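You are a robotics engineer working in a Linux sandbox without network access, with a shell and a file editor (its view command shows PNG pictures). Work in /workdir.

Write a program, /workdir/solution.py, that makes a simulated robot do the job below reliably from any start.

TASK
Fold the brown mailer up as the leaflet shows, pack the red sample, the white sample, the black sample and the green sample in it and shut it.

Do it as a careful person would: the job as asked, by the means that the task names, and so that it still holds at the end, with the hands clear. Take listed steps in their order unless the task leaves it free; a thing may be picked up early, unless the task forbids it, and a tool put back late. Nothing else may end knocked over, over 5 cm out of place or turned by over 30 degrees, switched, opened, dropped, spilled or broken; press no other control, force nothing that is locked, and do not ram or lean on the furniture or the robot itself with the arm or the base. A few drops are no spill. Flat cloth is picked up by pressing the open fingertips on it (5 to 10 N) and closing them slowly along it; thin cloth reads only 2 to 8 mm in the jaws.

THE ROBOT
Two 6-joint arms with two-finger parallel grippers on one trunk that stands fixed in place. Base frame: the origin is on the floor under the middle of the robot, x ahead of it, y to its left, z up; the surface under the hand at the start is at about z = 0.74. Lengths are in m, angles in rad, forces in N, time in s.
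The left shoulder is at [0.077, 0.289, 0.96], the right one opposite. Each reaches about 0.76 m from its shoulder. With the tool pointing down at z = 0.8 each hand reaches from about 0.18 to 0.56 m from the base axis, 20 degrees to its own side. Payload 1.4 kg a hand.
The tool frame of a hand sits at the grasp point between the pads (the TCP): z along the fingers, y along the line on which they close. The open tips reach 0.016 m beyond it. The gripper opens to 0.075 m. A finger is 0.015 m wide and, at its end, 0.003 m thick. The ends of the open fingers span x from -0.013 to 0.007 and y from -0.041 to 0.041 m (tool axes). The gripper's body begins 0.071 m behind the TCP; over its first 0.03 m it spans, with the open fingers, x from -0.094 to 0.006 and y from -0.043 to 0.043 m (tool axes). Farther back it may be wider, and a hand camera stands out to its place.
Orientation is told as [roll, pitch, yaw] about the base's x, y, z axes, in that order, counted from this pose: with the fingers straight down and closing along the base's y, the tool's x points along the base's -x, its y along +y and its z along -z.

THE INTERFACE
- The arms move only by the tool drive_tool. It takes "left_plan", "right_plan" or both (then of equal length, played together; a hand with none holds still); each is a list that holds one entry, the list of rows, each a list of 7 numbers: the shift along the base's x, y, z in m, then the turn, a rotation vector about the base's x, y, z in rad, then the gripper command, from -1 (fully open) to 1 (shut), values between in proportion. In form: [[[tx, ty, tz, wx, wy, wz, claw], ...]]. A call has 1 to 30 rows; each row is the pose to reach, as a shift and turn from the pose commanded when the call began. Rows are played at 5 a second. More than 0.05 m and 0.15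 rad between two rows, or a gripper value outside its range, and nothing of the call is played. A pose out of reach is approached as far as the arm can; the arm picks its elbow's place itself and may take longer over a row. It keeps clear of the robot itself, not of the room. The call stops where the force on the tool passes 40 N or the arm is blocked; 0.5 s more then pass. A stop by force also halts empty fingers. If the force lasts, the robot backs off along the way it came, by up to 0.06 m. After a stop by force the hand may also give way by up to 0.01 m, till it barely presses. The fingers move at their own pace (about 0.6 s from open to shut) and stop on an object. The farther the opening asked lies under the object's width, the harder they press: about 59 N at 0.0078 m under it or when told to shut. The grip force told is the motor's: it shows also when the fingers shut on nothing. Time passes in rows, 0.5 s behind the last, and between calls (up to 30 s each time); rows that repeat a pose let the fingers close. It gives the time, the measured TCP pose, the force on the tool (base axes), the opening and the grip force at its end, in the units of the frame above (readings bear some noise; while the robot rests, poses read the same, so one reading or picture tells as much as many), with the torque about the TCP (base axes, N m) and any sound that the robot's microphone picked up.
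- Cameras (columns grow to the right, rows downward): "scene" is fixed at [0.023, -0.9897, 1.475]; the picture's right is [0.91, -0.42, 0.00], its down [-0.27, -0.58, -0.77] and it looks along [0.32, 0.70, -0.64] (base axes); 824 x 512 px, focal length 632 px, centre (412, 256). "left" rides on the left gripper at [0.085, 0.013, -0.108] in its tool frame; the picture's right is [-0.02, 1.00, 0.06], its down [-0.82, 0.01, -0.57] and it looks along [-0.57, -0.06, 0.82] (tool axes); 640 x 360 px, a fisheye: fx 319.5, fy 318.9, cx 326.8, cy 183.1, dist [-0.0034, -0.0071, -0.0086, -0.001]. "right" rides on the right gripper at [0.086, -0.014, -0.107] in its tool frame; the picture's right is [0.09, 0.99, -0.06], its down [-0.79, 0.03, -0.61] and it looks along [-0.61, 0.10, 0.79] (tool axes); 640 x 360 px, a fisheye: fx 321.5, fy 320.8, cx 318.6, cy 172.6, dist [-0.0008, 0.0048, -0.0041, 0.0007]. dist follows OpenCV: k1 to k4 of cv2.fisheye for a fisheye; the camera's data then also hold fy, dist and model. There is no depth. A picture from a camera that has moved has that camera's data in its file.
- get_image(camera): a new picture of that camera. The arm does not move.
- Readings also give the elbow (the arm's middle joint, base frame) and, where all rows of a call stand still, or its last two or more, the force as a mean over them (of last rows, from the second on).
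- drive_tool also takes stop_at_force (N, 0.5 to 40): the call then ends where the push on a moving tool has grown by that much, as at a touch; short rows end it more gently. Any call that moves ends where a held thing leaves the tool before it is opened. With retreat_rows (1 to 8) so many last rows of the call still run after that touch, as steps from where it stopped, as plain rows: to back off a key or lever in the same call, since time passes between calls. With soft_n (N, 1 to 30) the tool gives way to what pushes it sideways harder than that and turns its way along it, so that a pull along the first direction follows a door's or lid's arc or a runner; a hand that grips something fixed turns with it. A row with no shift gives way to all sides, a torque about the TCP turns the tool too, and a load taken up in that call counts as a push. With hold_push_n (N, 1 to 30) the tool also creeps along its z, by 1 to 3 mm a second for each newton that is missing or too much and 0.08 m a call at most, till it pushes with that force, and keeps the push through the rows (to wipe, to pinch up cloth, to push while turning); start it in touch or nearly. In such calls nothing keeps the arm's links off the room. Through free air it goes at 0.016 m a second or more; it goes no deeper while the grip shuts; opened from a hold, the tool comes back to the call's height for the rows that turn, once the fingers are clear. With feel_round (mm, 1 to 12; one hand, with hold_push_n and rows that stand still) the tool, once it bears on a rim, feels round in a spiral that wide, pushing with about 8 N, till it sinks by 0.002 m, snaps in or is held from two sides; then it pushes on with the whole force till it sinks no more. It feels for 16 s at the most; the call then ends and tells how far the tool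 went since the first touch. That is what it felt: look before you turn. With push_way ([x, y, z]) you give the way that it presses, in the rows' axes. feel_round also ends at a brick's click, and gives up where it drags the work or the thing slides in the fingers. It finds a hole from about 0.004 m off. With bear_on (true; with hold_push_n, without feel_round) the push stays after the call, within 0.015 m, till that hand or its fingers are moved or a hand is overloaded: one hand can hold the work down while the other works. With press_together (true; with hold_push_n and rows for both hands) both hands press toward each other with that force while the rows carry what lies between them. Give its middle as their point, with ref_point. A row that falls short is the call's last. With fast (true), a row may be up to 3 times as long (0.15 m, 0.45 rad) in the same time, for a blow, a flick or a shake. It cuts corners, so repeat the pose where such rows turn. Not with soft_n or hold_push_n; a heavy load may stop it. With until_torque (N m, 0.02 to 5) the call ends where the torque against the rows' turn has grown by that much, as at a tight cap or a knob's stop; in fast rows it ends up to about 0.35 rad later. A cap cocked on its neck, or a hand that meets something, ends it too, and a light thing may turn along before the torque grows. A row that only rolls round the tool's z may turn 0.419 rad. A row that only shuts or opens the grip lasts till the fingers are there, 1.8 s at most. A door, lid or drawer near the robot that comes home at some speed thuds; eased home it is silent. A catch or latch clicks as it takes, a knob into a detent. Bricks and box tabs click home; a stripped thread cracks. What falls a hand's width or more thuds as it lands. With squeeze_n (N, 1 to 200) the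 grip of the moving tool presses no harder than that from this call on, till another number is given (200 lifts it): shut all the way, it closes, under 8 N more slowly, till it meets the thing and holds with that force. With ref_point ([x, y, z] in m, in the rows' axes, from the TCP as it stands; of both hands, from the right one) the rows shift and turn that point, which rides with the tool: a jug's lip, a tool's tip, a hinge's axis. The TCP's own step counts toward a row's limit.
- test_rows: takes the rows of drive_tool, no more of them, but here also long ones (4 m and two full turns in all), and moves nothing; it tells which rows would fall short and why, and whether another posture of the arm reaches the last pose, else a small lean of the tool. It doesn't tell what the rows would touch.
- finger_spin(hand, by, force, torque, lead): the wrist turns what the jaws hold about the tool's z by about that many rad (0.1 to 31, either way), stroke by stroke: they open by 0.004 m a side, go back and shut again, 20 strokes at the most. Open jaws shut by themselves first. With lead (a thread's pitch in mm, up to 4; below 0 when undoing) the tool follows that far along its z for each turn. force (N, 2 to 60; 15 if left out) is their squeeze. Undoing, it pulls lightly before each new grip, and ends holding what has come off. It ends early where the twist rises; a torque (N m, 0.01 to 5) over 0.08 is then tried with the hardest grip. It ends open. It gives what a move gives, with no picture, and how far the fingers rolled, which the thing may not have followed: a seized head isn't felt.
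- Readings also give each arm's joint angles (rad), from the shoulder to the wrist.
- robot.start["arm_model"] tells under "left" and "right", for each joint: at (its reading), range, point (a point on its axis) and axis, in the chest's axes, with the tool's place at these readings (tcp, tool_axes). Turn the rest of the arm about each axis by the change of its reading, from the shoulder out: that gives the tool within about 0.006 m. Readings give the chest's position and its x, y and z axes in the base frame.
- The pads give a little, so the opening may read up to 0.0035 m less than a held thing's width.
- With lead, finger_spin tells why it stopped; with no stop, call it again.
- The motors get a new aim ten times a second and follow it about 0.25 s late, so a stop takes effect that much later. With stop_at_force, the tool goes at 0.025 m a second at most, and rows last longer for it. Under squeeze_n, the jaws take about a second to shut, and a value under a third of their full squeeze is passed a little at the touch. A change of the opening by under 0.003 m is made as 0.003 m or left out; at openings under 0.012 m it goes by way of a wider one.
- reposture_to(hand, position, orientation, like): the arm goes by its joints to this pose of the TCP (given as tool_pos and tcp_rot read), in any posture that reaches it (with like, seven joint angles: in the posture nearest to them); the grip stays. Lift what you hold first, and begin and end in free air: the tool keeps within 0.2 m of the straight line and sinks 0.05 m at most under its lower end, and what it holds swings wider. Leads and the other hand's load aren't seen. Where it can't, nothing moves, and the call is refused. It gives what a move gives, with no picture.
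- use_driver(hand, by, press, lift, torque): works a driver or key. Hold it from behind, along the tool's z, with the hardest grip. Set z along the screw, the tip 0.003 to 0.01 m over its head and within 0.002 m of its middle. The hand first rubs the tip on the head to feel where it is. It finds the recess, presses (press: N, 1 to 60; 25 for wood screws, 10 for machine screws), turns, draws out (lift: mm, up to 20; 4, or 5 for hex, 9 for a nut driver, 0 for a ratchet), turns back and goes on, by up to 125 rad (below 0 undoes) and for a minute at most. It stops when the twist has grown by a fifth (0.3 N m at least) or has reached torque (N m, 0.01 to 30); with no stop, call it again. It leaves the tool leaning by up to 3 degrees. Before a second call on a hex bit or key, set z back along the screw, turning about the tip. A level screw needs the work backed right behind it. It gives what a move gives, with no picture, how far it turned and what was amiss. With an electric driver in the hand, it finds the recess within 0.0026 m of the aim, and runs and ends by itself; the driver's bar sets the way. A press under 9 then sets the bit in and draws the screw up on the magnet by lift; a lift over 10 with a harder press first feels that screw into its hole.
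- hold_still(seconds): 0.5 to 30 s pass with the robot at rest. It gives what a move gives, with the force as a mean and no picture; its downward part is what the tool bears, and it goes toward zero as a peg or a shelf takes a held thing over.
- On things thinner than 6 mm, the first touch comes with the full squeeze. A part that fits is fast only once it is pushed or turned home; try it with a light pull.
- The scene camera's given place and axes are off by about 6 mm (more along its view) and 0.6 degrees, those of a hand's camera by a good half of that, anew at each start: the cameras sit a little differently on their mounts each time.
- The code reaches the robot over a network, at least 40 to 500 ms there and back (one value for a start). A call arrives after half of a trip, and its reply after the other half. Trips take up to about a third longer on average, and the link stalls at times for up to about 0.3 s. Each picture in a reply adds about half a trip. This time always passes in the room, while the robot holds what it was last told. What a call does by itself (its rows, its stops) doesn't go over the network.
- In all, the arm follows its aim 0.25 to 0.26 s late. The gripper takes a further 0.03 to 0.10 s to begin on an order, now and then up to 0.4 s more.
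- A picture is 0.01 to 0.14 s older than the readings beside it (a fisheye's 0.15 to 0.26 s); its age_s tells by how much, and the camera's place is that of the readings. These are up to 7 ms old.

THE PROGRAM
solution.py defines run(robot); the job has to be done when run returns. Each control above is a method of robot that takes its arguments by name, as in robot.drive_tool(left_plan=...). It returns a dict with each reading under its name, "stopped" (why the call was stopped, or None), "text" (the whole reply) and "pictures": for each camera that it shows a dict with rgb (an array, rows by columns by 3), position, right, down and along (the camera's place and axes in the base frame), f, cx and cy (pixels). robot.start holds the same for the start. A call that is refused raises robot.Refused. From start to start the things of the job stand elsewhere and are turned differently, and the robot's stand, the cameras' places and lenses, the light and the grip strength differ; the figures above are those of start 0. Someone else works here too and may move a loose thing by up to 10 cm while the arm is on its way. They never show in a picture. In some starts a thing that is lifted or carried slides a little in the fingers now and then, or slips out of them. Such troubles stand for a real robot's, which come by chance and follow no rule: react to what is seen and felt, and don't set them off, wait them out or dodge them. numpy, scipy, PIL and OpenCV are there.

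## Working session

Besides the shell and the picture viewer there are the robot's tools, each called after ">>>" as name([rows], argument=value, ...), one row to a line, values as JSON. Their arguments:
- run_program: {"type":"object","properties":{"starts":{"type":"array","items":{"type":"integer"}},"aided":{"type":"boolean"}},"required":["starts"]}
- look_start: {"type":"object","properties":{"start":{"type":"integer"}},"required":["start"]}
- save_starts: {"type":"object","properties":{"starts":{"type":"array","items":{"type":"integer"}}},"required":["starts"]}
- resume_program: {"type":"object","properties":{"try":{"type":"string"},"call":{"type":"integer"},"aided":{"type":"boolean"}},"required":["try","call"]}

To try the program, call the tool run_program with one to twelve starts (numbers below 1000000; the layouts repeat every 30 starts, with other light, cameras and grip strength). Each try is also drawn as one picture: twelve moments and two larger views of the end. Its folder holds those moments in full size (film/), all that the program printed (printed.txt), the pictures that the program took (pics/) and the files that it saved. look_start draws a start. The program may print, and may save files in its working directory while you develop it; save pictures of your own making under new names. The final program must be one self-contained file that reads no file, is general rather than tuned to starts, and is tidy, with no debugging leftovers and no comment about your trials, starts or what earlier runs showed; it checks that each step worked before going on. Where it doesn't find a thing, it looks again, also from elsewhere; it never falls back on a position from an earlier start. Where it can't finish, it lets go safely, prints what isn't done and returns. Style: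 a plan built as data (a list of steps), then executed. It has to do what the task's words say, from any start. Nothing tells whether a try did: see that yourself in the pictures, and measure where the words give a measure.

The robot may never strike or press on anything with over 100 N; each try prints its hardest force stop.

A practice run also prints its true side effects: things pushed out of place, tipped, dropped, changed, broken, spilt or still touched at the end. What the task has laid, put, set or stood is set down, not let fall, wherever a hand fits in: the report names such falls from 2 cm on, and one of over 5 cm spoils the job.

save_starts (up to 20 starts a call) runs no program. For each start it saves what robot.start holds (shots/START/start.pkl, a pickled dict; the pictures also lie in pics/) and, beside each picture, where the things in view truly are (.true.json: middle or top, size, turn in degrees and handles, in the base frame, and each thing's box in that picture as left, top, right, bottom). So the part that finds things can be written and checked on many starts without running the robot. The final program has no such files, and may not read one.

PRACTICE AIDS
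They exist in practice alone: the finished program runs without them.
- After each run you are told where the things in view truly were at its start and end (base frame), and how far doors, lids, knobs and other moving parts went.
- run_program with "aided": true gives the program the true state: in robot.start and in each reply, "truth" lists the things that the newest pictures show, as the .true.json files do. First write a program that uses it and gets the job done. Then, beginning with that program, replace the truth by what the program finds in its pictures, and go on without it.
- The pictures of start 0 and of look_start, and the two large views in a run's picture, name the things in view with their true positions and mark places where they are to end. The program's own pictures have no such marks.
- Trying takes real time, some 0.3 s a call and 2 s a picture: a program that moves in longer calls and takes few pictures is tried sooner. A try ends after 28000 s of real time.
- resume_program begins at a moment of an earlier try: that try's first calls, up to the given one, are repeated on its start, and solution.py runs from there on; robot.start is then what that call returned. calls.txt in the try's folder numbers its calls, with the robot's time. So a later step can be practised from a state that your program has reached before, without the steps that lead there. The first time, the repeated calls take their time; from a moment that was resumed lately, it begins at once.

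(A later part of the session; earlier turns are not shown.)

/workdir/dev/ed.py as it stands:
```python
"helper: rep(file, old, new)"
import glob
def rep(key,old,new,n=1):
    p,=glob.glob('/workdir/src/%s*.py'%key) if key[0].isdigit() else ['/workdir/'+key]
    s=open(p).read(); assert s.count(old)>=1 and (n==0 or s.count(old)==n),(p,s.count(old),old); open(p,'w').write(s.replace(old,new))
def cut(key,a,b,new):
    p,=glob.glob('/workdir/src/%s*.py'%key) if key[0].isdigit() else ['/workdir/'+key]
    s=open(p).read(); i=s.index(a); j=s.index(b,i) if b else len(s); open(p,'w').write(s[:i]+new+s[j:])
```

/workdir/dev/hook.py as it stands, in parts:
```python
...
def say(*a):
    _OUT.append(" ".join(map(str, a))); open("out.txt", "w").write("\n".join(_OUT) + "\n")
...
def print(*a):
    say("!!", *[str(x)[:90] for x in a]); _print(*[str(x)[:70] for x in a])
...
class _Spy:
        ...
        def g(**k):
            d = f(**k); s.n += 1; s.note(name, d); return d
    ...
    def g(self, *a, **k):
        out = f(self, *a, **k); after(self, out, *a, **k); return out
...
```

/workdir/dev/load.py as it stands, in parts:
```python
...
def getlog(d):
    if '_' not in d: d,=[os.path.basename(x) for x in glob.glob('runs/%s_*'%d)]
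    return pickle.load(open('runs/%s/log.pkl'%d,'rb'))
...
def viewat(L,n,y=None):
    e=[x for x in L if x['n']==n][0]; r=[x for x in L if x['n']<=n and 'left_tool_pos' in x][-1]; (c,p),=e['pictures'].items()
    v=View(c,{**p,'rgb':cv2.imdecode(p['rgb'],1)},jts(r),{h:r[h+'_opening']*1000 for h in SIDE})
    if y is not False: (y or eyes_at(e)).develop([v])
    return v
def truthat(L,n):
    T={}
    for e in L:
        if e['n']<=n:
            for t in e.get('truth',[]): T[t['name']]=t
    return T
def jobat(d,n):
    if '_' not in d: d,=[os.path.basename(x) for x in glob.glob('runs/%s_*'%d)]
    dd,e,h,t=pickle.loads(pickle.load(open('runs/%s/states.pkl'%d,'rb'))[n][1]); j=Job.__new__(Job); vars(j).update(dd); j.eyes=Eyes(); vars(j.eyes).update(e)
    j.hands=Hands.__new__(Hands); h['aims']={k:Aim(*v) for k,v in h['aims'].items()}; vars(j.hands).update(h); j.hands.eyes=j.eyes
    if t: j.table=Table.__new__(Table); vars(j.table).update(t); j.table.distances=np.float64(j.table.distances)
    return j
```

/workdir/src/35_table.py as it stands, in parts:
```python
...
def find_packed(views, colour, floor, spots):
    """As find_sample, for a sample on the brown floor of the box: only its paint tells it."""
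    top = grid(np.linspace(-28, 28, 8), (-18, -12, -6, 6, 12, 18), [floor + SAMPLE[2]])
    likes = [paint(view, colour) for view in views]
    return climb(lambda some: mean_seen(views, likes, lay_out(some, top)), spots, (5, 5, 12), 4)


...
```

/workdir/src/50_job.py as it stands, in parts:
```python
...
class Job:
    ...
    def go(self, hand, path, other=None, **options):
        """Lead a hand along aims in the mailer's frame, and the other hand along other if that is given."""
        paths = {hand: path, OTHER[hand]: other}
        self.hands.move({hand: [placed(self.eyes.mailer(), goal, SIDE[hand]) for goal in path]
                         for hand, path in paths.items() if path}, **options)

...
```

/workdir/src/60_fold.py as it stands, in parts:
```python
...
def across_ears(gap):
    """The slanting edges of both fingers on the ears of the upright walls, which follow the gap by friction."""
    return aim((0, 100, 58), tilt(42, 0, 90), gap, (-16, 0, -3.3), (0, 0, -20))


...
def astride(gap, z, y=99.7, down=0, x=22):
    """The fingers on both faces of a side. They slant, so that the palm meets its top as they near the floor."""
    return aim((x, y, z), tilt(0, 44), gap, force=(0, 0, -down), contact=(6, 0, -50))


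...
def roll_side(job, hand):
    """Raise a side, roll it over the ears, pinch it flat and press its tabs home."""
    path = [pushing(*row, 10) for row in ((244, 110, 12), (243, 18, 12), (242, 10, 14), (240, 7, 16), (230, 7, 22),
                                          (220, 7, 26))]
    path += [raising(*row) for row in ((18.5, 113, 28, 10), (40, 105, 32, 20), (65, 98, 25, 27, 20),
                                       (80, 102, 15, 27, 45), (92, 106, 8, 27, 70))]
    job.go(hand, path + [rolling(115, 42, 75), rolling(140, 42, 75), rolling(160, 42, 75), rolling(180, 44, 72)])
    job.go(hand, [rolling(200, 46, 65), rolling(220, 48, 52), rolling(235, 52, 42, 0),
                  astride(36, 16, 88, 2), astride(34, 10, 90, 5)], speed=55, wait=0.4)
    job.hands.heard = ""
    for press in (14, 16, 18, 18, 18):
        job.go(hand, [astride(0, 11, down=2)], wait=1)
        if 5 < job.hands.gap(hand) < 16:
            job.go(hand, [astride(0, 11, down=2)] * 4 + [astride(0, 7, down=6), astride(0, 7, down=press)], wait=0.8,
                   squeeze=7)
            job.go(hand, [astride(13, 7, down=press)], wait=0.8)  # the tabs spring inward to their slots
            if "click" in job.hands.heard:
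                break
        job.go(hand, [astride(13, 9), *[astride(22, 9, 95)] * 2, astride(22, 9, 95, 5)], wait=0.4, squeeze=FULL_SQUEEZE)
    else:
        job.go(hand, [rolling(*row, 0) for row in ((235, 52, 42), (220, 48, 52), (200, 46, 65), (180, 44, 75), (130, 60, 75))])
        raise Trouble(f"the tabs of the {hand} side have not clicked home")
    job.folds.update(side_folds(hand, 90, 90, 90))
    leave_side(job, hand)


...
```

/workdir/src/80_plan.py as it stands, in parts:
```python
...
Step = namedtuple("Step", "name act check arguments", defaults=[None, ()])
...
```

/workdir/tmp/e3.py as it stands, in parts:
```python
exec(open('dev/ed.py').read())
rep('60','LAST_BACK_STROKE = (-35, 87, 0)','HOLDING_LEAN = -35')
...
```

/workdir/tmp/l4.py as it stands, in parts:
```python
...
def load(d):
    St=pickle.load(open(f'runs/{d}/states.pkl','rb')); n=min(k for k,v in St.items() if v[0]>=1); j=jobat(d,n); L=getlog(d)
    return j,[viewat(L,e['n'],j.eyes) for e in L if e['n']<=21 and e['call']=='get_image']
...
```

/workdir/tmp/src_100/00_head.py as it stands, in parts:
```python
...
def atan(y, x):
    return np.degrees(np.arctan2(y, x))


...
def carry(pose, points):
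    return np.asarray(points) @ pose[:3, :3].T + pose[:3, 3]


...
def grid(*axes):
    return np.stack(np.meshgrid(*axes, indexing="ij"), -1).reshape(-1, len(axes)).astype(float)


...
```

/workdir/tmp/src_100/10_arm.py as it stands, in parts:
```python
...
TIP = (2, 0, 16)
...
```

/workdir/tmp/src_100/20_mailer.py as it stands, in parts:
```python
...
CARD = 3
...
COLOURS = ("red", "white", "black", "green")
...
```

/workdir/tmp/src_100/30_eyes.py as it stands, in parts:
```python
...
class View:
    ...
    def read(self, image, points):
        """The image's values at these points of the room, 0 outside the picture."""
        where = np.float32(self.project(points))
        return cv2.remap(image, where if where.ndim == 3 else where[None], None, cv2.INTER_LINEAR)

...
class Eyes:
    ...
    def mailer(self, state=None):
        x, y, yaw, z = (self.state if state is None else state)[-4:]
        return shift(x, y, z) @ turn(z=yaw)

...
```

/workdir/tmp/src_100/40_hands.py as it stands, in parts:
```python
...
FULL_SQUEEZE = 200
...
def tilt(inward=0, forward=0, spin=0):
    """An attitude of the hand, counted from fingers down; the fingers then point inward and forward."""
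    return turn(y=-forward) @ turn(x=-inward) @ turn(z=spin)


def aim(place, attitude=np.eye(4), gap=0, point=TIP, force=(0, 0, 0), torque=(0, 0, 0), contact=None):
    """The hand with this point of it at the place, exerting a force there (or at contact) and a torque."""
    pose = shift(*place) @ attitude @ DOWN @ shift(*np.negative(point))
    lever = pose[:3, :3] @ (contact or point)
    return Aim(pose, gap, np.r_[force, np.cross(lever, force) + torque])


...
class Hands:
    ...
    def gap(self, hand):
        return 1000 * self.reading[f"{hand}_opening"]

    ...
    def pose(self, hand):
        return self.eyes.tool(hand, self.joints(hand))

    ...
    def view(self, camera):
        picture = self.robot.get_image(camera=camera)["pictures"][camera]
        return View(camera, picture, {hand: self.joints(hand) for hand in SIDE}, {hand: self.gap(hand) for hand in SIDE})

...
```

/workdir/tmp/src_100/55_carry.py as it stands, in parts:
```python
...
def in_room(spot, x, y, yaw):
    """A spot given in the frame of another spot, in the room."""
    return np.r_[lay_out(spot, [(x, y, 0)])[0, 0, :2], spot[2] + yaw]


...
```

```bash
cd /workdir; sed -n 50,85p src/10_arm.py; grep -n "TIP\b" src/10_arm.py; cat tmp/c1.py
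```

```text
def joint_torques(hand, joints, wrench):
    *poses, tool = links(hand, joints)
    return np.array([pose[:3, axis] @ (np.cross(tool[:3, 3] - pose[:3, 3], wrench[:3]) + wrench[3:])
                     for pose, axis in zip(poses, (2, 1, 1, 1, 0, 2))])


@lru_cache(None)
def hand_balls(gap):
    """Balls (x, y, z, radius) that cover a hand, in its tool frame; the last two are the camera."""
    balls = []
    for z in range(12, -70, -9):
        half = 1.5 + 0.1 * (16 - z)
        back = np.interp(z, (-50, -47, -39, -22, 0, 16), (-93, -75, -55, -33, -13, -2))
        for x in np.linspace(3, back + 4, int(-back / 10) + 2):
            balls += [(x, side * (gap / 2 + half), z, np.hypot(half, 5)) for side in (1, -1)]
    balls += [(x, y, -78, 13) for x in np.linspace(-86, -2, 6) for y in np.linspace(-40, 40, 5)]
    balls += [(-44, 0, z, 31) for z in (-110, -130, -150, -175)]
    return np.array(balls + [(10, 0, -123, 16), (40, 0, -123, 16), (87, -9, -117, 27), (87, 9, -117, 27)])


def before_trunk(balls):
    """About how far the balls keep out of the room that the robot guards before its trunk."""
    x, _, z, radius = balls.T
    return np.maximum(x - radius - 176, 2 * (z - radius - 865)).min()


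def arm_balls(hand, pose, gap):
    """Balls that cover a hand and its arm."""
    _, shoulder, elbow, wrist, knuckle = links(hand, joints_for(hand, pose)[0])[:5]
    balls = hand_balls(round(gap)).copy()
    balls[:, :3] = carry(pose, balls[:, :3])
    bones = ((shoulder, elbow, 9), (elbow, wrist, 9), (wrist, knuckle, 3), (knuckle, knuckle @ shift(x=-65), 3))
    arm = [(*point, 40) for a, b, count in bones for point in np.linspace(a[:3, 3], b[:3, 3], count)]
    return np.r_[arm, balls]


13:TIP = (2, 0, 16)
import sys; A_=sys.argv[1:]
exec(open('/workdir/dev/load.py').read())
for d in sorted(sum([glob.glob('runs/%s*'%a) for a in A_],[])):
    L=getlog(d[5:]); TT={}; o=''; k=0
    for i,e in enumerate(L):
        for t in e.get('truth',[]): TT[t['name']]=t
        if e.get('where')=='roll_side':
            h='right' if e['folds']['right outer']<80 else 'left'; k+=1
            y=eyes_at(e); M=TT['brown mailer']; M=shift(*np.multiply(M['centre'],1e3))@turn(z=M['yaw']+90); P=inv(y.mailer())@y.tool(h,jts(e)[h])
            if k==1: o=d[5:].replace('start','')+h[0]+' dz%.0f'%(y.mailer()[2,3]-M[2,3])
            else: o+=' [y%.0f z%.0f g%.0f F%.0f%s]'%(abs(P[1,3]),P[2,3],e[h+'_opening']*1e3,e[h+'_ft_force'][2],' C' if 'click' in e['text'] else '')
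        elif o: print(o); o=''; k=0
```

```bash
cd /workdir && sed -n 80,120p dev/hook.py; cat > dev/x5.py <<'E'

def _thaw(job, blob):
    d, e, h, t = _pk.loads(blob); vars(job).update(d); vars(job.eyes).update(e)
def rep(job, tag):
    T = job.hands.robot.T; P = inv(job.eyes.mailer()) @ job.hands.pose("right")
    say(tag, carry(P, TIP), "lean %.1f" % atan(P[0, 2], -P[2, 2]), "gap %.1f" % job.hands.gap("right"), np.int32(job.hands.reading["right_ft_force"]), [T["brown mailer " + n]["now"] for n in ("right outer wall", "right wall top", "right inner wall", "front wall", "back wall")], job.hands.heard)
def exp(job):
    job.go("left", [across_ears(62)], [astride(0, 11, down=2)], wait=1); rep(job, "start")
    for lean in (44, 47, 50):
        at = lambda gap, z, down: aim((22, 99.7, z), tilt(0, lean), gap, force=(0, 0, -down), contact=(6, 0, -50))
        job.go("right", [at(0, 11, 2)] * 4 + [at(0, 7, 6), at(0, 7, 14)], wait=0.8, squeeze=7); rep(job, "press %d" % lean)
        job.hands.view("right"); job.hands.view("scene"); job.hands.view("left")
        job.go("right", [at(13, 7, 14)], wait=0.8); rep(job, "open")
        if "click" in job.hands.heard: break
        job.go("right", [at(13, 9, 0), at(0, 11, 2)], wait=1, squeeze=200)
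def make_plan(): return [Step("0 x", exp)]
E
dev/build from=101_start166:149 dev/x5.py
```

```text
def make_plan():
    return _plan0()[_FIRST:_LAST]
def carry_out(job, step):
    names = [s.name for s in _plan0()]; index = names.index(step.name) if step.name in names else -1
    mark(job, index); ok = _carry0(job, step); _status(job, "%d %s" % (index, step.name[:24])); mark(job, index + 1); return ok
def run(robot):
    spy = _Spy.__new__(_Spy); spy.job = None; spy.__init__(robot); t0 = _time.time()
    try: _run0(spy)
    except _Halt: say("halt")
    except Exception: say(_tb.format_exc()[-900:])
    say("real %.0fs cpu %.0fs" % (_time.time() - t0, _time.process_time()))
    _pk.dump(spy.log, open("log.pkl", "wb")); _pk.dump(_STATES, open("states.pkl", "wb"))
resume runs/101_start166 149 step 10
```

>>> resume_program(try="101_start166", call=188, aided=true)

```text
start 166: the program ran to its end; ended at 460 s after 3 calls; force stops 0; side effects: sample box right side is still touched; sample box right inner is still touched; sample box left front ear is still touched; sample box left back ear is still touched; sample box right roll is still touched; picture: runs/102_start166/film.png
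truly, at the start (base frame, m): brown mailer middle [0.371, 0.135, 0.747], turned -84.0 degrees; red sample middle [0.417, 0.43, 0.754], turned 26.0 degrees; brown mailer inside top [0.375, 0.135, 0.748], turned -84.0 degrees; white sample middle [0.504, -0.138, 0.754], turned -66.0 degrees; black sample middle [0.584, 0.416, 0.754], turned -100.0 degrees; green sample middle [0.381, -0.239, 0.754], turned 178.0 degrees; brown mailer right front ear middle [0.291, -0.003, 0.747], turned to -0.0 degrees (shut 90.0, open 0.0); brown mailer right outer wall middle [0.385, 0.001, 0.747], turned to 0.0 degrees (shut 90.0, open 0.0); brown mailer right wall top middle [0.389, -0.034, 0.747], turned to 0.0 degrees (shut 90.0, open 0.0); brown mailer right inner wall middle [0.393, -0.068, 0.747], turned to 0.0 degrees (shut 90.0, open 0.0); brown mailer front wall middle [0.276, 0.125, 0.747], turned to 0.0 degrees (shut 90.0, open 0.0); brown mailer right back ear middle [0.478, 0.017, 0.747], turned to 0.0 degrees (shut 90.0, open 0.0); brown mailer back wall middle [0.466, 0.145, 0.747], turned to -0.0 degrees (shut 90.0, open 0.0); brown mailer left inner wall middle [0.349, 0.338, 0.747], turned to 0.0 degrees (shut 90.0, open 0.0); brown mailer left front ear middle [0.264, 0.253, 0.747], turned to -0.0 degrees (shut 90.0, open 0.0); wood stain tin middle [0.567, 0.63, 0.804], turned 79.0 degrees
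truly, at the end (base frame, m): brown mailer middle [0.396, 0.077, 0.747], turned -83.0 degrees; red sample middle [0.461, 0.434, 0.754], turned 26.0 degrees; brown mailer inside top [0.4, 0.077, 0.748], turned -83.0 degrees; white sample middle [0.519, -0.239, 0.754], turned 14.0 degrees; black sample middle [0.584, 0.416, 0.754], turned -100.0 degrees; green sample middle [0.37, -0.313, 0.754], turned -142.0 degrees; brown mailer right outer wall middle [0.408, -0.026, 0.779], turned to 90.0 degrees (shut 90.0, open 0.0); brown mailer right inner wall middle [0.407, -0.019, 0.781], turned to 111.4 degrees (shut 90.0, open 0.0); brown mailer right back ear middle [0.442, -0.019, 0.776], turned to 89.6 degrees (shut 90.0, open 0.0); brown mailer right wall top middle [0.407, -0.022, 0.811], turned to 68.7 degrees (shut 90.0, open 0.0); brown mailer right front ear middle [0.373, -0.026, 0.776], turned to 89.6 degrees (shut 90.0, open 0.0); brown mailer left front ear middle [0.35, 0.172, 0.776], turned to 89.8 degrees (shut 90.0, open 0.0); brown mailer left back ear middle [0.419, 0.182, 0.776], turned to 86.8 degrees (shut 90.0, open 0.0); brown mailer left outer wall middle [0.38, 0.211, 0.747], turned to 0.1 degrees (shut 90.0, open 0.0); brown mailer left lid wing middle [0.444, 0.199, 0.874], turned to 0.0 degrees (shut 90.0, open 0.0); brown mailer left wall top middle [0.376, 0.246, 0.748], turned to 15.9 degrees (shut 90.0, open 0.0)
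truly, parts that move: brown mailer right front ear turns from 90 (shut) to 0 (open) degrees: -0 at the start, -0 to 90.7 on the way, 89.6 at the end; brown mailer right outer wall turns from 90 (shut) to 0 (open) degrees: 0 at the start, 0 to 90 on the way, 90 at the end; brown mailer right wall top turns from 90 (shut) to 0 (open) degrees: 0 at the start, -0.2 to 77 on the way, 68.7 at the end; brown mailer right inner wall turns from 90 (shut) to 0 (open) degrees: 0 at the start, 0 to 111.4 on the way, 111.4 at the end; brown mailer front wall turns from 90 (shut) to 0 (open) degrees: 0 at the start, 0 to 92.1 on the way, 91.3 at the end; brown mailer right back ear turns from 90 (shut) to 0 (open) degrees: 0 at the start, 0 to 91 on the way, 89.6 at the end; brown mailer back wall turns from 90 (shut) to 0 (open) degrees: -0 at the start, -0 to 91.7 on the way, 91.3 at the end; brown mailer left inner wall turns from 90 (shut) to 0 (open) degrees: 0 at the start, 0 to 23.9 on the way, 7.2 at the end
```

```bash
cd /workdir && cat runs/102*/out.txt | cut -c1-200
```

```text
~~~~^^^^^^^^^^^
  File "solution.py", line 1774, in carry_out
    step.act(job, *step.arguments)
    ~~~~~~~~^^^^^^^^^^^^^^^^^^^^^^
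  File "solution.py", line 1890, in exp
    job.go("left", [across_ears(62)], [astride(0, 11, down=2)], wait=1); rep(job, "start")
                                                                         ~~~^^^^^^^^^^^^^^
  File "solution.py", line 1888, in rep
    say(tag, carry(P, TIP), "lean %.1f" % atan(P[0, 2], -P[2, 2]), "gap %.1f" % job.hands.gap("right"), np.int32(job.hands.reading["right_ft_force"]), [T["brown mailer " + n]["now"] for n in ("right o
                                                                                                                                                        ~^^^^^^^^^^^^^^^^^^^^^
KeyError: 'brown mailer back wall'

real 11s cpu 1s
```

```bash
cd /workdir && sed -i 's/T\["brown mailer " + n\]\["now"\]/T.get("brown mailer " + n, {}).get("now")/' dev/x5.py && dev/build from=101_start166:149 dev/x5.py
```

```text
resume runs/101_start166 149 step 10
```

>>> resume_program(try="101_start166", call=188, aided=true)

```text
start 166: the program ran to its end; ended at 485 s after 21 calls; force stops 0; side effects: sample box right side is still touched; sample box right inner is still touched; sample box left front ear is still touched; sample box left back ear is still touched; sample box right roll is still touched; picture: runs/103_start166/film.png
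truly, at the start (base frame, m): brown mailer middle [0.371, 0.135, 0.747], turned -84.0 degrees; red sample middle [0.417, 0.43, 0.754], turned 26.0 degrees; brown mailer inside top [0.375, 0.135, 0.748], turned -84.0 degrees; white sample middle [0.504, -0.138, 0.754], turned -66.0 degrees; black sample middle [0.584, 0.416, 0.754], turned -100.0 degrees; green sample middle [0.381, -0.239, 0.754], turned 178.0 degrees; brown mailer right front ear middle [0.291, -0.003, 0.747], turned to -0.0 degrees (shut 90.0, open 0.0); brown mailer right outer wall middle [0.385, 0.001, 0.747], turned to 0.0 degrees (shut 90.0, open 0.0); brown mailer right wall top middle [0.389, -0.034, 0.747], turned to 0.0 degrees (shut 90.0, open 0.0); brown mailer right inner wall middle [0.393, -0.068, 0.747], turned to 0.0 degrees (shut 90.0, open 0.0); brown mailer front wall middle [0.276, 0.125, 0.747], turned to 0.0 degrees (shut 90.0, open 0.0); brown mailer right back ear middle [0.478, 0.017, 0.747], turned to 0.0 degrees (shut 90.0, open 0.0); brown mailer back wall middle [0.466, 0.145, 0.747], turned to -0.0 degrees (shut 90.0, open 0.0); brown mailer left inner wall middle [0.349, 0.338, 0.747], turned to 0.0 degrees (shut 90.0, open 0.0); brown mailer left front ear middle [0.264, 0.253, 0.747], turned to -0.0 degrees (shut 90.0, open 0.0); wood stain tin middle [0.567, 0.63, 0.804], turned 79.0 degrees
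truly, at the end (base frame, m): brown mailer middle [0.397, 0.078, 0.747], turned -83.0 degrees; red sample middle [0.461, 0.434, 0.754], turned 26.0 degrees; brown mailer inside top [0.401, 0.079, 0.748], turned -83.0 degrees; white sample middle [0.519, -0.239, 0.754], turned 14.0 degrees; black sample middle [0.584, 0.416, 0.754], turned -100.0 degrees; green sample middle [0.37, -0.313, 0.754], turned -142.0 degrees; brown mailer right outer wall middle [0.41, -0.024, 0.779], turned to 90.0 degrees (shut 90.0, open 0.0); brown mailer right inner wall middle [0.409, -0.018, 0.781], turned to 111.3 degrees (shut 90.0, open 0.0); brown mailer right back ear middle [0.444, -0.017, 0.776], turned to 89.6 degrees (shut 90.0, open 0.0); brown mailer right wall top middle [0.41, -0.021, 0.811], turned to 68.7 degrees (shut 90.0, open 0.0); brown mailer right front ear middle [0.375, -0.025, 0.776], turned to 89.6 degrees (shut 90.0, open 0.0); brown mailer left front ear middle [0.35, 0.172, 0.776], turned to 91.8 degrees (shut 90.0, open 0.0); brown mailer left back ear middle [0.419, 0.181, 0.776], turned to 90.5 degrees (shut 90.0, open 0.0); brown mailer left outer wall middle [0.38, 0.212, 0.747], turned to 0.1 degrees (shut 90.0, open 0.0); brown mailer left lid wing middle [0.444, 0.201, 0.874], turned to 0.0 degrees (shut 90.0, open 0.0); brown mailer right lid wing middle [0.473, -0.029, 0.874], turned to -1.4 degrees (shut 90.0, open 0.0)
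truly, parts that move: brown mailer right front ear turns from 90 (shut) to 0 (open) degrees: -0 at the start, -0 to 89.6 on the way, 89.6 at the end; brown mailer right outer wall turns from 90 (shut) to 0 (open) degrees: 0 at the start, 0 to 90 on the way, 90 at the end; brown mailer right wall top turns from 90 (shut) to 0 (open) degrees: 0 at the start, 0 to 72.8 on the way, 68.7 at the end; brown mailer right inner wall turns from 90 (shut) to 0 (open) degrees: 0 at the start, 0 to 111.7 on the way, 111.3 at the end; brown mailer front wall turns from 90 (shut) to 0 (open) degrees: 0 at the start, 0 to 91.4 on the way, 91.3 at the end; brown mailer right back ear turns from 90 (shut) to 0 (open) degrees: 0 at the start, 0 to 89.6 on the way, 89.6 at the end; brown mailer back wall turns from 90 (shut) to 0 (open) degrees: -0 at the start, -0 to -0 on the way, -0 at the end; brown mailer left inner wall turns from 90 (shut) to 0 (open) degrees: 0 at the start, 0 to 0 on the way, 0 at the end
The mailer is folded, packed and shut.
```

```bash
cd /workdir && cat runs/103*/out.txt | cut -c1-200; dev/pics 103 188-215 raw
```

```text
start [  17.3 -101.9   10.6] lean 42.7 gap 8.4 [-1 -1  5] [90.0, 68.7, 111.3, 91.3, None] 
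press 44 [  15.7 -102.     8.4] lean 42.5 gap 9.0 [-2 -1 19] [90.0, 68.7, 111.3, 91.3, None] 
open [  16.1 -101.     8.6] lean 42.5 gap 13.3 [-1  0 16] [89.7, 69.8, 106.2, 91.3, None] 
press 47 [  18.8 -101.1   11.9] lean 46.0 gap 9.0 [ 0  0 21] [90.0, 69.2, 110.8, 91.3, None] 
open [ 20.4 -99.5  12.3] lean 46.7 gap 15.4 [-1  0 21] [89.4, 72.7, 100.3, 91.3, None] 
press 50 [  23.  -100.1   16. ] lean 50.0 gap 9.0 [ 0 -2 20] [90.0, 68.8, 111.2, 91.3, None] 
open [ 23.6 -97.6  16.1] lean 50.6 gap 15.1 [-3 -4 23] [89.4, 72.8, 100.1, 91.3, None] 
#170 484s -1 0 x | [396  78   7 747] err[-0.9  0.2 -0.1 -0.2] lfe92 lbe90 rfe90 rbe90 rO90 rT69 rI111
!! The mailer is folded, packed and shut.
real 76s cpu 1sTraceback (most recent call last):
  File "/workdir/dev/pics", line 17, in <module>
    sheet(ims,c,{1:800,2:640,3:520,4:400}[c])
    ~~~~~^^^^^^^^^^^^^^^^^^^^^^^^^^^^^^^^^^^^
  File "<string>", line 15, in sheet
IndexError: list index out of range
```

View /workdir/tmp/a.png

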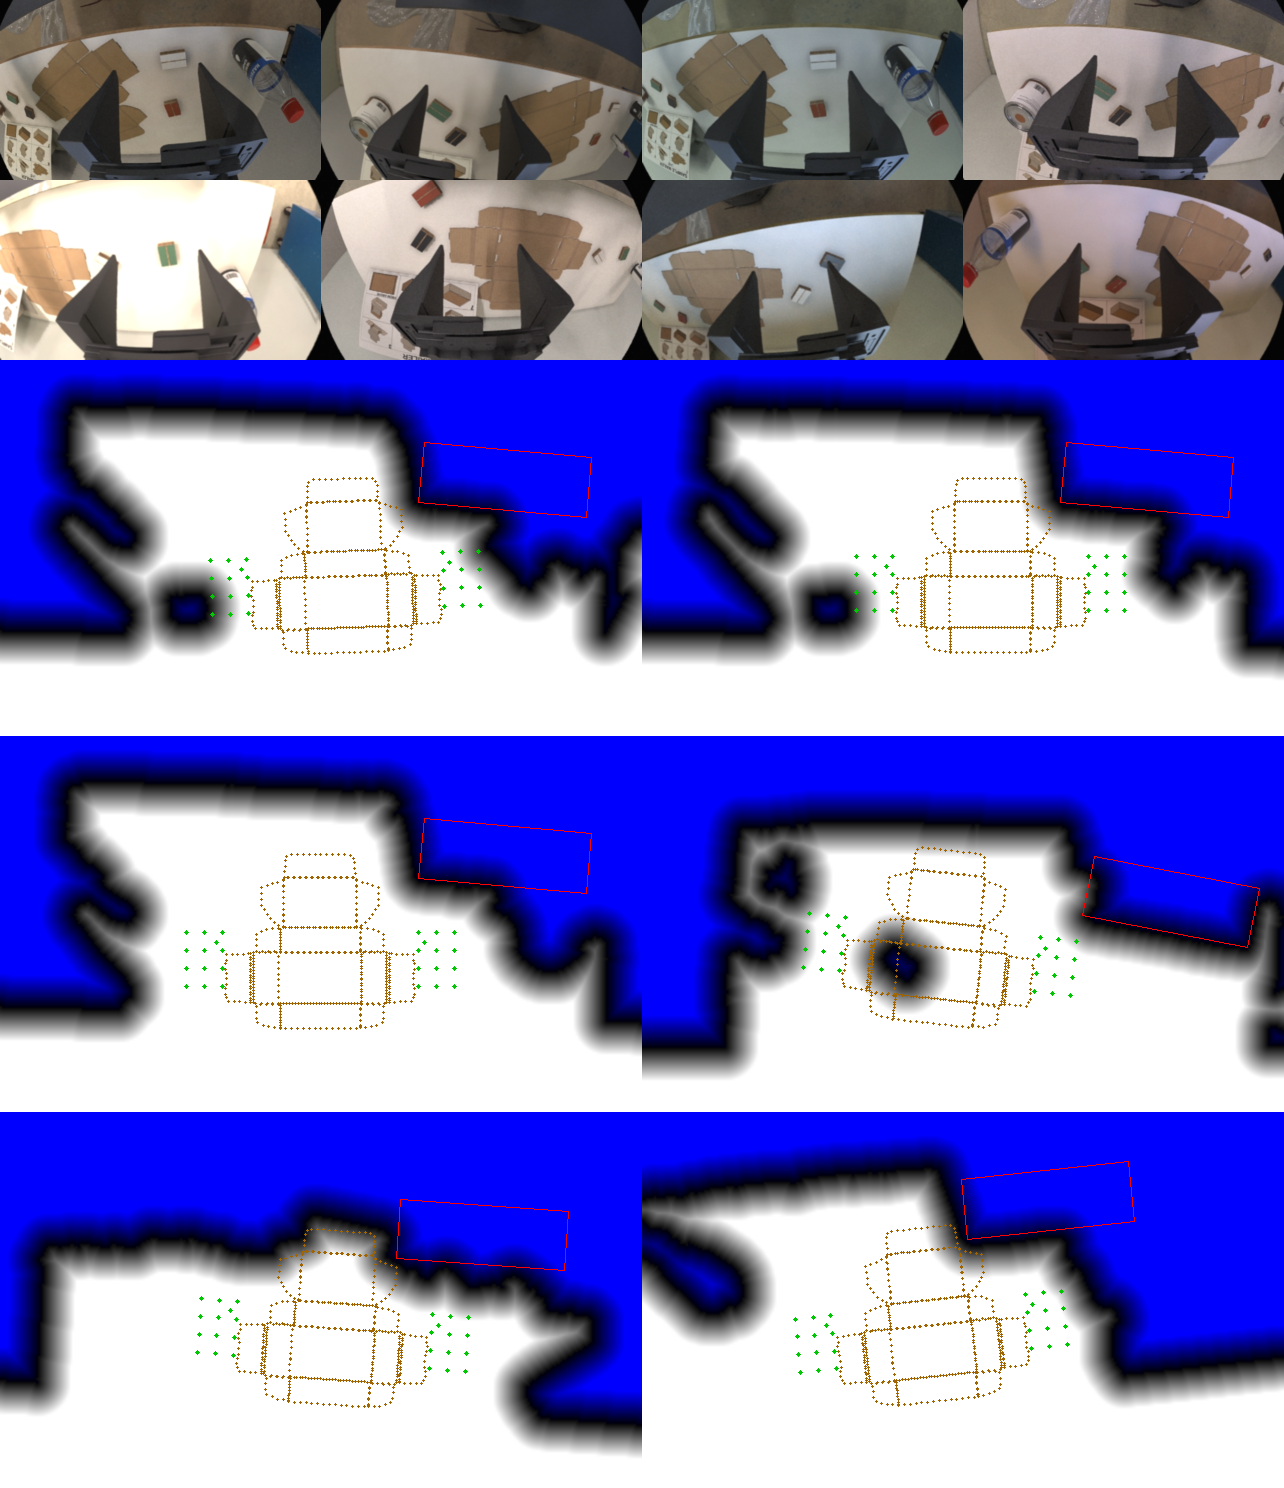

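```bash
cd /workdir && python - <<'E'
s=open('dev/x5.py').read(); s=s[:s.index('def exp')]+'''def exp(job):
    job.go("left", [across_ears(62)], [astride(0, 11, down=2)], wait=1); rep(job, "start")
    for gap in (66, 70):
        job.go("left", [across_ears(gap)], wait=0.4); job.hands.view("left"); rep(job, "left %.1f" % job.hands.gap("left"))
        job.go("right", [astride(0, 11, down=2)] * 4 + [astride(0, 7, down=6), astride(0, 7, down=14)], wait=0.8, squeeze=7); rep(job, "press")
        job.hands.view("right"); job.hands.view("scene"); job.hands.view("left")
        job.go("right", [astride(13, 7, down=14)], wait=0.8); rep(job, "open")
        if "click" in job.hands.heard: break
        job.go("right", [astride(13, 9), astride(0, 11, down=2)], wait=1, squeeze=200)
def make_plan(): return [Step("0 x", exp)]
'''
open('dev/x5.py','w').write(s)
E
dev/build from=101_start166:149 dev/x5.py; dev/pics 103 150-158 raw
```

```text
resume runs/101_start166 149 step 10
```

>>> resume_program(try="101_start166", call=188, aided=true)

```text
start 166: the program ran to its end; ended at 477 s after 18 calls; force stops 0; side effects: sample box left front ear is still touched; sample box left back ear is still touched; sample box right roll is still touched; picture: runs/104_start166/film.png
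truly, at the start (base frame, m): brown mailer middle [0.371, 0.135, 0.747], turned -84.0 degrees; red sample middle [0.417, 0.43, 0.754], turned 26.0 degrees; brown mailer inside top [0.375, 0.135, 0.748], turned -84.0 degrees; white sample middle [0.504, -0.138, 0.754], turned -66.0 degrees; black sample middle [0.584, 0.416, 0.754], turned -100.0 degrees; green sample middle [0.381, -0.239, 0.754], turned 178.0 degrees; brown mailer right front ear middle [0.291, -0.003, 0.747], turned to -0.0 degrees (shut 90.0, open 0.0); brown mailer right outer wall middle [0.385, 0.001, 0.747], turned to 0.0 degrees (shut 90.0, open 0.0); brown mailer right wall top middle [0.389, -0.034, 0.747], turned to 0.0 degrees (shut 90.0, open 0.0); brown mailer right inner wall middle [0.393, -0.068, 0.747], turned to 0.0 degrees (shut 90.0, open 0.0); brown mailer front wall middle [0.276, 0.125, 0.747], turned to 0.0 degrees (shut 90.0, open 0.0); brown mailer right back ear middle [0.478, 0.017, 0.747], turned to 0.0 degrees (shut 90.0, open 0.0); brown mailer back wall middle [0.466, 0.145, 0.747], turned to -0.0 degrees (shut 90.0, open 0.0); brown mailer left inner wall middle [0.349, 0.338, 0.747], turned to 0.0 degrees (shut 90.0, open 0.0); brown mailer left front ear middle [0.264, 0.253, 0.747], turned to -0.0 degrees (shut 90.0, open 0.0); wood stain tin middle [0.567, 0.63, 0.804], turned 79.0 degrees
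truly, at the end (base frame, m): brown mailer middle [0.396, 0.077, 0.747], turned -83.0 degrees; red sample middle [0.461, 0.434, 0.754], turned 26.0 degrees; brown mailer inside top [0.4, 0.078, 0.748], turned -83.0 degrees; white sample middle [0.519, -0.239, 0.754], turned 14.0 degrees; black sample middle [0.584, 0.416, 0.754], turned -100.0 degrees; green sample middle [0.37, -0.313, 0.754], turned -142.0 degrees; brown mailer right outer wall middle [0.409, -0.025, 0.779], turned to 90.4 degrees (shut 90.0, open 0.0); brown mailer right inner wall middle [0.408, -0.018, 0.78], turned to 96.3 degrees (shut 90.0, open 0.0); brown mailer right back ear middle [0.444, -0.018, 0.777], turned to 90.2 degrees (shut 90.0, open 0.0); brown mailer right wall top middle [0.408, -0.022, 0.81], turned to 83.0 degrees (shut 90.0, open 0.0); brown mailer right front ear middle [0.372, -0.026, 0.778], turned to 90.2 degrees (shut 90.0, open 0.0); brown mailer left front ear middle [0.349, 0.172, 0.778], turned to 90.6 degrees (shut 90.0, open 0.0); brown mailer left back ear middle [0.42, 0.181, 0.777], turned to 88.1 degrees (shut 90.0, open 0.0); brown mailer left outer wall middle [0.381, 0.211, 0.747], turned to 0.1 degrees (shut 90.0, open 0.0); brown mailer left lid wing middle [0.448, 0.2, 0.874], turned to 0.0 degrees (shut 90.0, open 0.0); brown mailer left wall top middle [0.376, 0.246, 0.748], turned to 15.9 degrees (shut 90.0, open 0.0)
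truly, parts that move: brown mailer right front ear turns from 90 (shut) to 0 (open) degrees: -0 at the start, -0 to 90.2 on the way, 90.2 at the end; brown mailer right outer wall turns from 90 (shut) to 0 (open) degrees: 0 at the start, 0 to 90.4 on the way, 90.4 at the end; brown mailer right wall top turns from 90 (shut) to 0 (open) degrees: 0 at the start, 0 to 83 on the way, 83 at the end; brown mailer right inner wall turns from 90 (shut) to 0 (open) degrees: 0 at the start, 0 to 111.4 on the way, 96.3 at the end; brown mailer front wall turns from 90 (shut) to 0 (open) degrees: 0 at the start, 0 to 91.4 on the way, 91.3 at the end; brown mailer right back ear turns from 90 (shut) to 0 (open) degrees: 0 at the start, 0 to 90.2 on the way, 90.2 at the end; brown mailer back wall turns from 90 (shut) to 0 (open) degrees: -0 at the start, -0 to -0 on the way, -0 at the end; brown mailer left inner wall turns from 90 (shut) to 0 (open) degrees: 0 at the start, 0 to 0 on the way, 0 at the end
The mailer is folded, packed and shut.
```

```bash
cd /workdir && cat runs/104*/out.txt | cut -c1-200
```

```text
start [  17.3 -101.9   10.6] lean 42.7 gap 8.4 [-1 -1  5] [90.0, 68.7, 111.3, 91.3, None] 
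left 64.1 [  17.3 -101.9   10.6] lean 42.7 gap 8.4 [0 0 3] [90.0, 68.7, 111.4, 91.3, None] 
press [  16.1 -103.     8.4] lean 42.4 gap 9.0 [-2  0 18] [90.0, 69.6, 110.4, 91.3, None] 
open [  17.1 -101.8    8.7] lean 42.9 gap 13.3 [-3 -1 20] [90.2, 69.2, 109.5, 91.3, None] 
left 69.3 [  18.9 -101.4   11.7] lean 43.7 gap 8.4 [ 0 -1  2] [90.3, 68.6, 111.4, 91.3, None] 
press [  18.  -102.5    8.9] lean 43.3 gap 9.3 [ 0  0 14] [90.0, 75.3, 104.9, 91.3, None] 
   #167 heard: click, click
open [  17.8 -101.2    7.7] lean 43.0 gap 13.3 [-1  0 17] [90.4, 83.0, 96.3, 91.3, None] heard: click, click
#167 477s -1 0 x | [396  78   7 747] err[ 0.1  1.2 -0.1 -0.2] lfe91 lbe88 lT16 rfe90 rbe90 rO90 rT83 rI96
!! The mailer is folded, packed and shut.
real 54s cpu 1s
```

View /workdir/tmp/a.png

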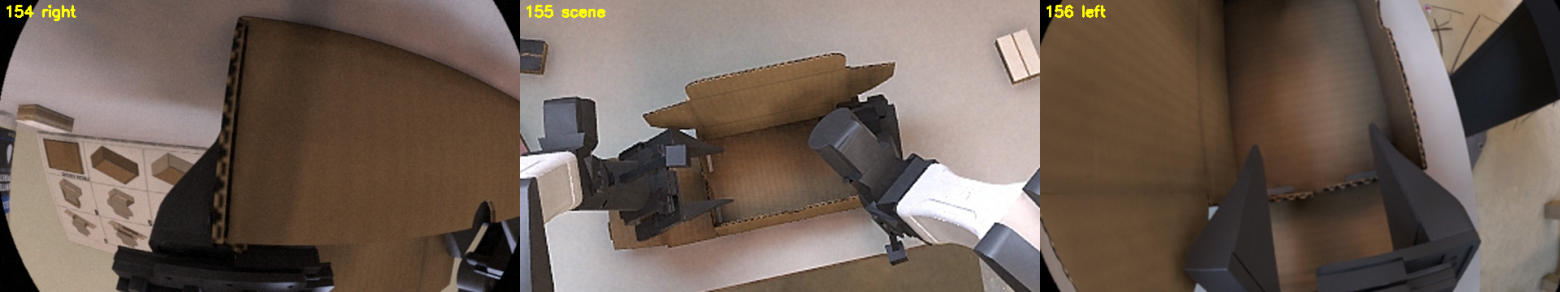

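```bash
cd /workdir && cat > tmp/e.py <<'E'
exec(open('dev/ed.py').read())
rep('60','''    for press in (14, 16, 18, 18, 18):
''','''    for press, span in ((14, 70), (16, 73), (18, 67), (18, 71), (18, 71)):
''')
rep('60','''        job.go(hand, [astride(13, 9), *[astride(22, 9, 95)] * 2, astride(22, 9, 95, 5)], wait=0.4, squeeze=FULL_SQUEEZE)
''','''        job.go(hand, [astride(13, 9), *[astride(22, 9, 95)] * 2, astride(22, 9, 95, 5)], wait=0.4, squeeze=FULL_SQUEEZE)
        if hand == "right":  # the walls that the other hand holds may be nipping the side
            job.go("left", [across_ears(span)], wait=0.4)
''')
E
python tmp/e.py; grep -h "^!! fold the wings\|^!! shut" runs/0[89]*/out.txt runs/1*/out.txt | sort | uniq -c; grep -l "^!! fold the wings\|^!! shut" runs/0[89]*/out.txt runs/1*/out.txt | tr '\n' ' '; cat > tmp/g5.py <<'E'
exec(open('/workdir/dev/load.py').read())
R=[];N=[]
for d in sorted(glob.glob('runs/09*')+glob.glob('runs/1*')):
    try: St=pickle.load(open(d+'/states.pkl','rb'))
    except Exception: continue
    n=[n for n,v in St.items() if v[0]==19]
    if not n or 18 not in [v[0] for v in St.values()]: continue
    j=jobat(d[5:],n[0]); T=truthat(getlog(d[5:]),n[0]); g=lambda n:T.get('brown mailer '+n,{}).get('now',np.nan)
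    R.append([j.folds['lid'],g('lid'),j.folds['flap'],g('tuck flap'),j.folds['left wing'],g('left lid wing'),j.folds['right wing'],g('right lid wing')]); N.append(d)
R=np.array(R); print(len(R))
for k,nm in enumerate('lid true flap true lw true rw true'.split()): print(nm,np.nanpercentile(R[:,k],[0,3,10,50,90,97,100]))
E
python tmp/g5.py; dev/tr 101_start153 308 330 w | cut -c1-160
```

```text
      1 !! fold the wings and the flap: a pose was out of reach
      1 !! fold the wings and the flap: it does not look done
      1 !! fold the wings and the flap: stopped in row 7 (right hand): the arm was blocked; the comma
      3 !! fold the wings and the flap: stopped in row 8 (right hand): the arm was blocked; the comma
     10 !! fold the wings and the flap: the lid is not in the fingers
      4 !! shut the lid: it does not look done
runs/084_start53/out.txt runs/085_start44/out.txt runs/097_start141/out.txt runs/101_start153/out.txt 62
lid [-2. -2. -2.  0.  0.  0.  2.]
true [-1.4 -1.4 -1.3 -1.  -0.5 -0.2  1.1]
flap [40.  44.  44.  44.  48.  48.7 52. ]
true [42.9 43.1 43.6 44.4 45.2 45.3 45.4]
lw [90. 90. 90. 96. 96. 96. 96.]
true [90.2 90.9 91.3 91.9 92.7 93.  93.7]
rw [ 18.  90.  90.  96.  96.  96. 102.]
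true [88.7 90.8 91.2 91.7 92.5 92.6 93.2]

310 let_go  |
311 let_go L 304,122,281 g75  |
312 let_go R 302,-125,278 g75  |
313 visit L 261,270,195 g75  |
314 visit R 263,-272,195 g75  |
315 visit L 312,125,169 g75 R 319,-123,174 g75  |
319 visit L 379,119,198 g75 R 379,-120,199 g75  |
320 crease_li L 449,76,135 g60  | M(386,-3,733,-2,0) red(419,-45,743,89,0) whi(423,37,743,-91,0) bla(368,42,743,-91,0) gre(365,-45,743,-92,0) lW112
321 crease_li L 449,75,135 g0  | M(383,-16,733,-2,0) red(415,-59,743,88,0) whi(419,24,743,-92,0) bla(363,29,743,-92,0) gre(362,-58,743,-92,0) lW91
322 let_go L 449,75,137 g30  |
323 let_go L 448,176,182 g30  |
324 let_go R 378,-204,270 g75  |
325 visit L 260,269,198 g73  |
326 visit R 260,-269,197 g75  |
327 visit L 315,123,171 g73 R 314,-124,172 g75  |
```

```bash
cd /workdir && grep -A3 "^!! pack.*does not look done" runs/0[789]*/out.txt runs/1*/out.txt | cut -c1-170 | head -40; cat > tmp/g6.py <<'E'
import sys; A_=sys.argv[1:]
import os; os.environ['OMP_NUM_THREADS']='1'
exec(open('/workdir/dev/load.py').read())
cv2.setNumThreads(1)
def one(d):
    try: St=pickle.load(open(d+'/states.pkl','rb')); L=getlog(d[5:])
    except Exception: return []
    o=[]
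    for n,v in St.items():
        if 13<=v[0]<=17 and n>min(St) and all(e['call']=='get_image' for e in L if n-2<=e['n']<=n):
            j=jobat(d[5:],n); V=[viewat(L,n-k,j.eyes) for k in (2,1)]; T=truthat(L,n)
            spots = np.array([in_room(j.eyes.spot, *spot) for spot in grid(range(-42, 43, 12), range(-72, 73, 12), range(0, 180, 30))])
            for c in COLOURS[max(v[0]-14,0):v[0]-12]:
                p=carry(inv(j.eyes.mailer()),np.multiply(T[c+' sample']['centre'],1e3)); o.append((d[5:],n,c,bool(all(abs(p[:2])<(60,95))),find_packed(V,c,j.eyes.table+CARD,spots)[1],j.upturned.get(c)))
    return o
from multiprocessing import Pool
R=sum(Pool().map(one,sorted(glob.glob('runs/09*')+glob.glob('runs/1*'))),[])
for c in COLOURS:
    P=sorted((r[4],r[0],r[1]) for r in R if r[2]==c and r[3] and not r[5]); N=sorted((r[4],r[0],r[1]) for r in R if r[2]==c and not r[3])
    print(c,len(P),'in',['%.2f %s:%d'%x for x in P[:3]],len(N),'out',['%.2f %s:%d'%x for x in N[-3:]])
E
python tmp/g6.py
```

```text
runs/101_start153/out.txt:!! pack the white sample: it does not look done
runs/101_start153/out.txt-#220 465s 14 pack the white sample | [386   0   0 735] err[ 1.1 -1.7  0.4  2. ]
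runs/101_start153/out.txt-#249 514s 15 pack the black sample | [385   3  -1 735] err[ 0.6 -1.3  0.4  2. ]
runs/101_start153/out.txt-#278 564s 16 pack the green sample | [384   1   0 735] err[ 0.5 -1.2 -0.   2. ]
red 65 in ['0.59 101_start160:193', '0.88 094_start125:207', '0.89 101_start162:260'] 65 out ['0.13 094_start132:271', '0.15 097_start137:175', '0.17 094_start126:182']
white 62 in ['0.30 101_start153:220', '0.74 100_start152:240', '0.75 097_start143:232'] 65 out ['0.24 097_start145:211', '0.24 097_start146:174', '0.25 101_start163:213']
black 62 in ['0.49 090_start103:256', '0.53 097_start146:269', '0.65 090_start104:296'] 62 out ['0.28 092_start122:260', '0.28 101_start151:289', '0.34 100_start152:240']
green 48 in ['0.55 090_start107:327', '0.55 090_start104:326', '0.68 092_start118:327'] 62 out ['0.34 090_start104:296', '0.36 101_start160:251', '0.37 094_start131:288']
```

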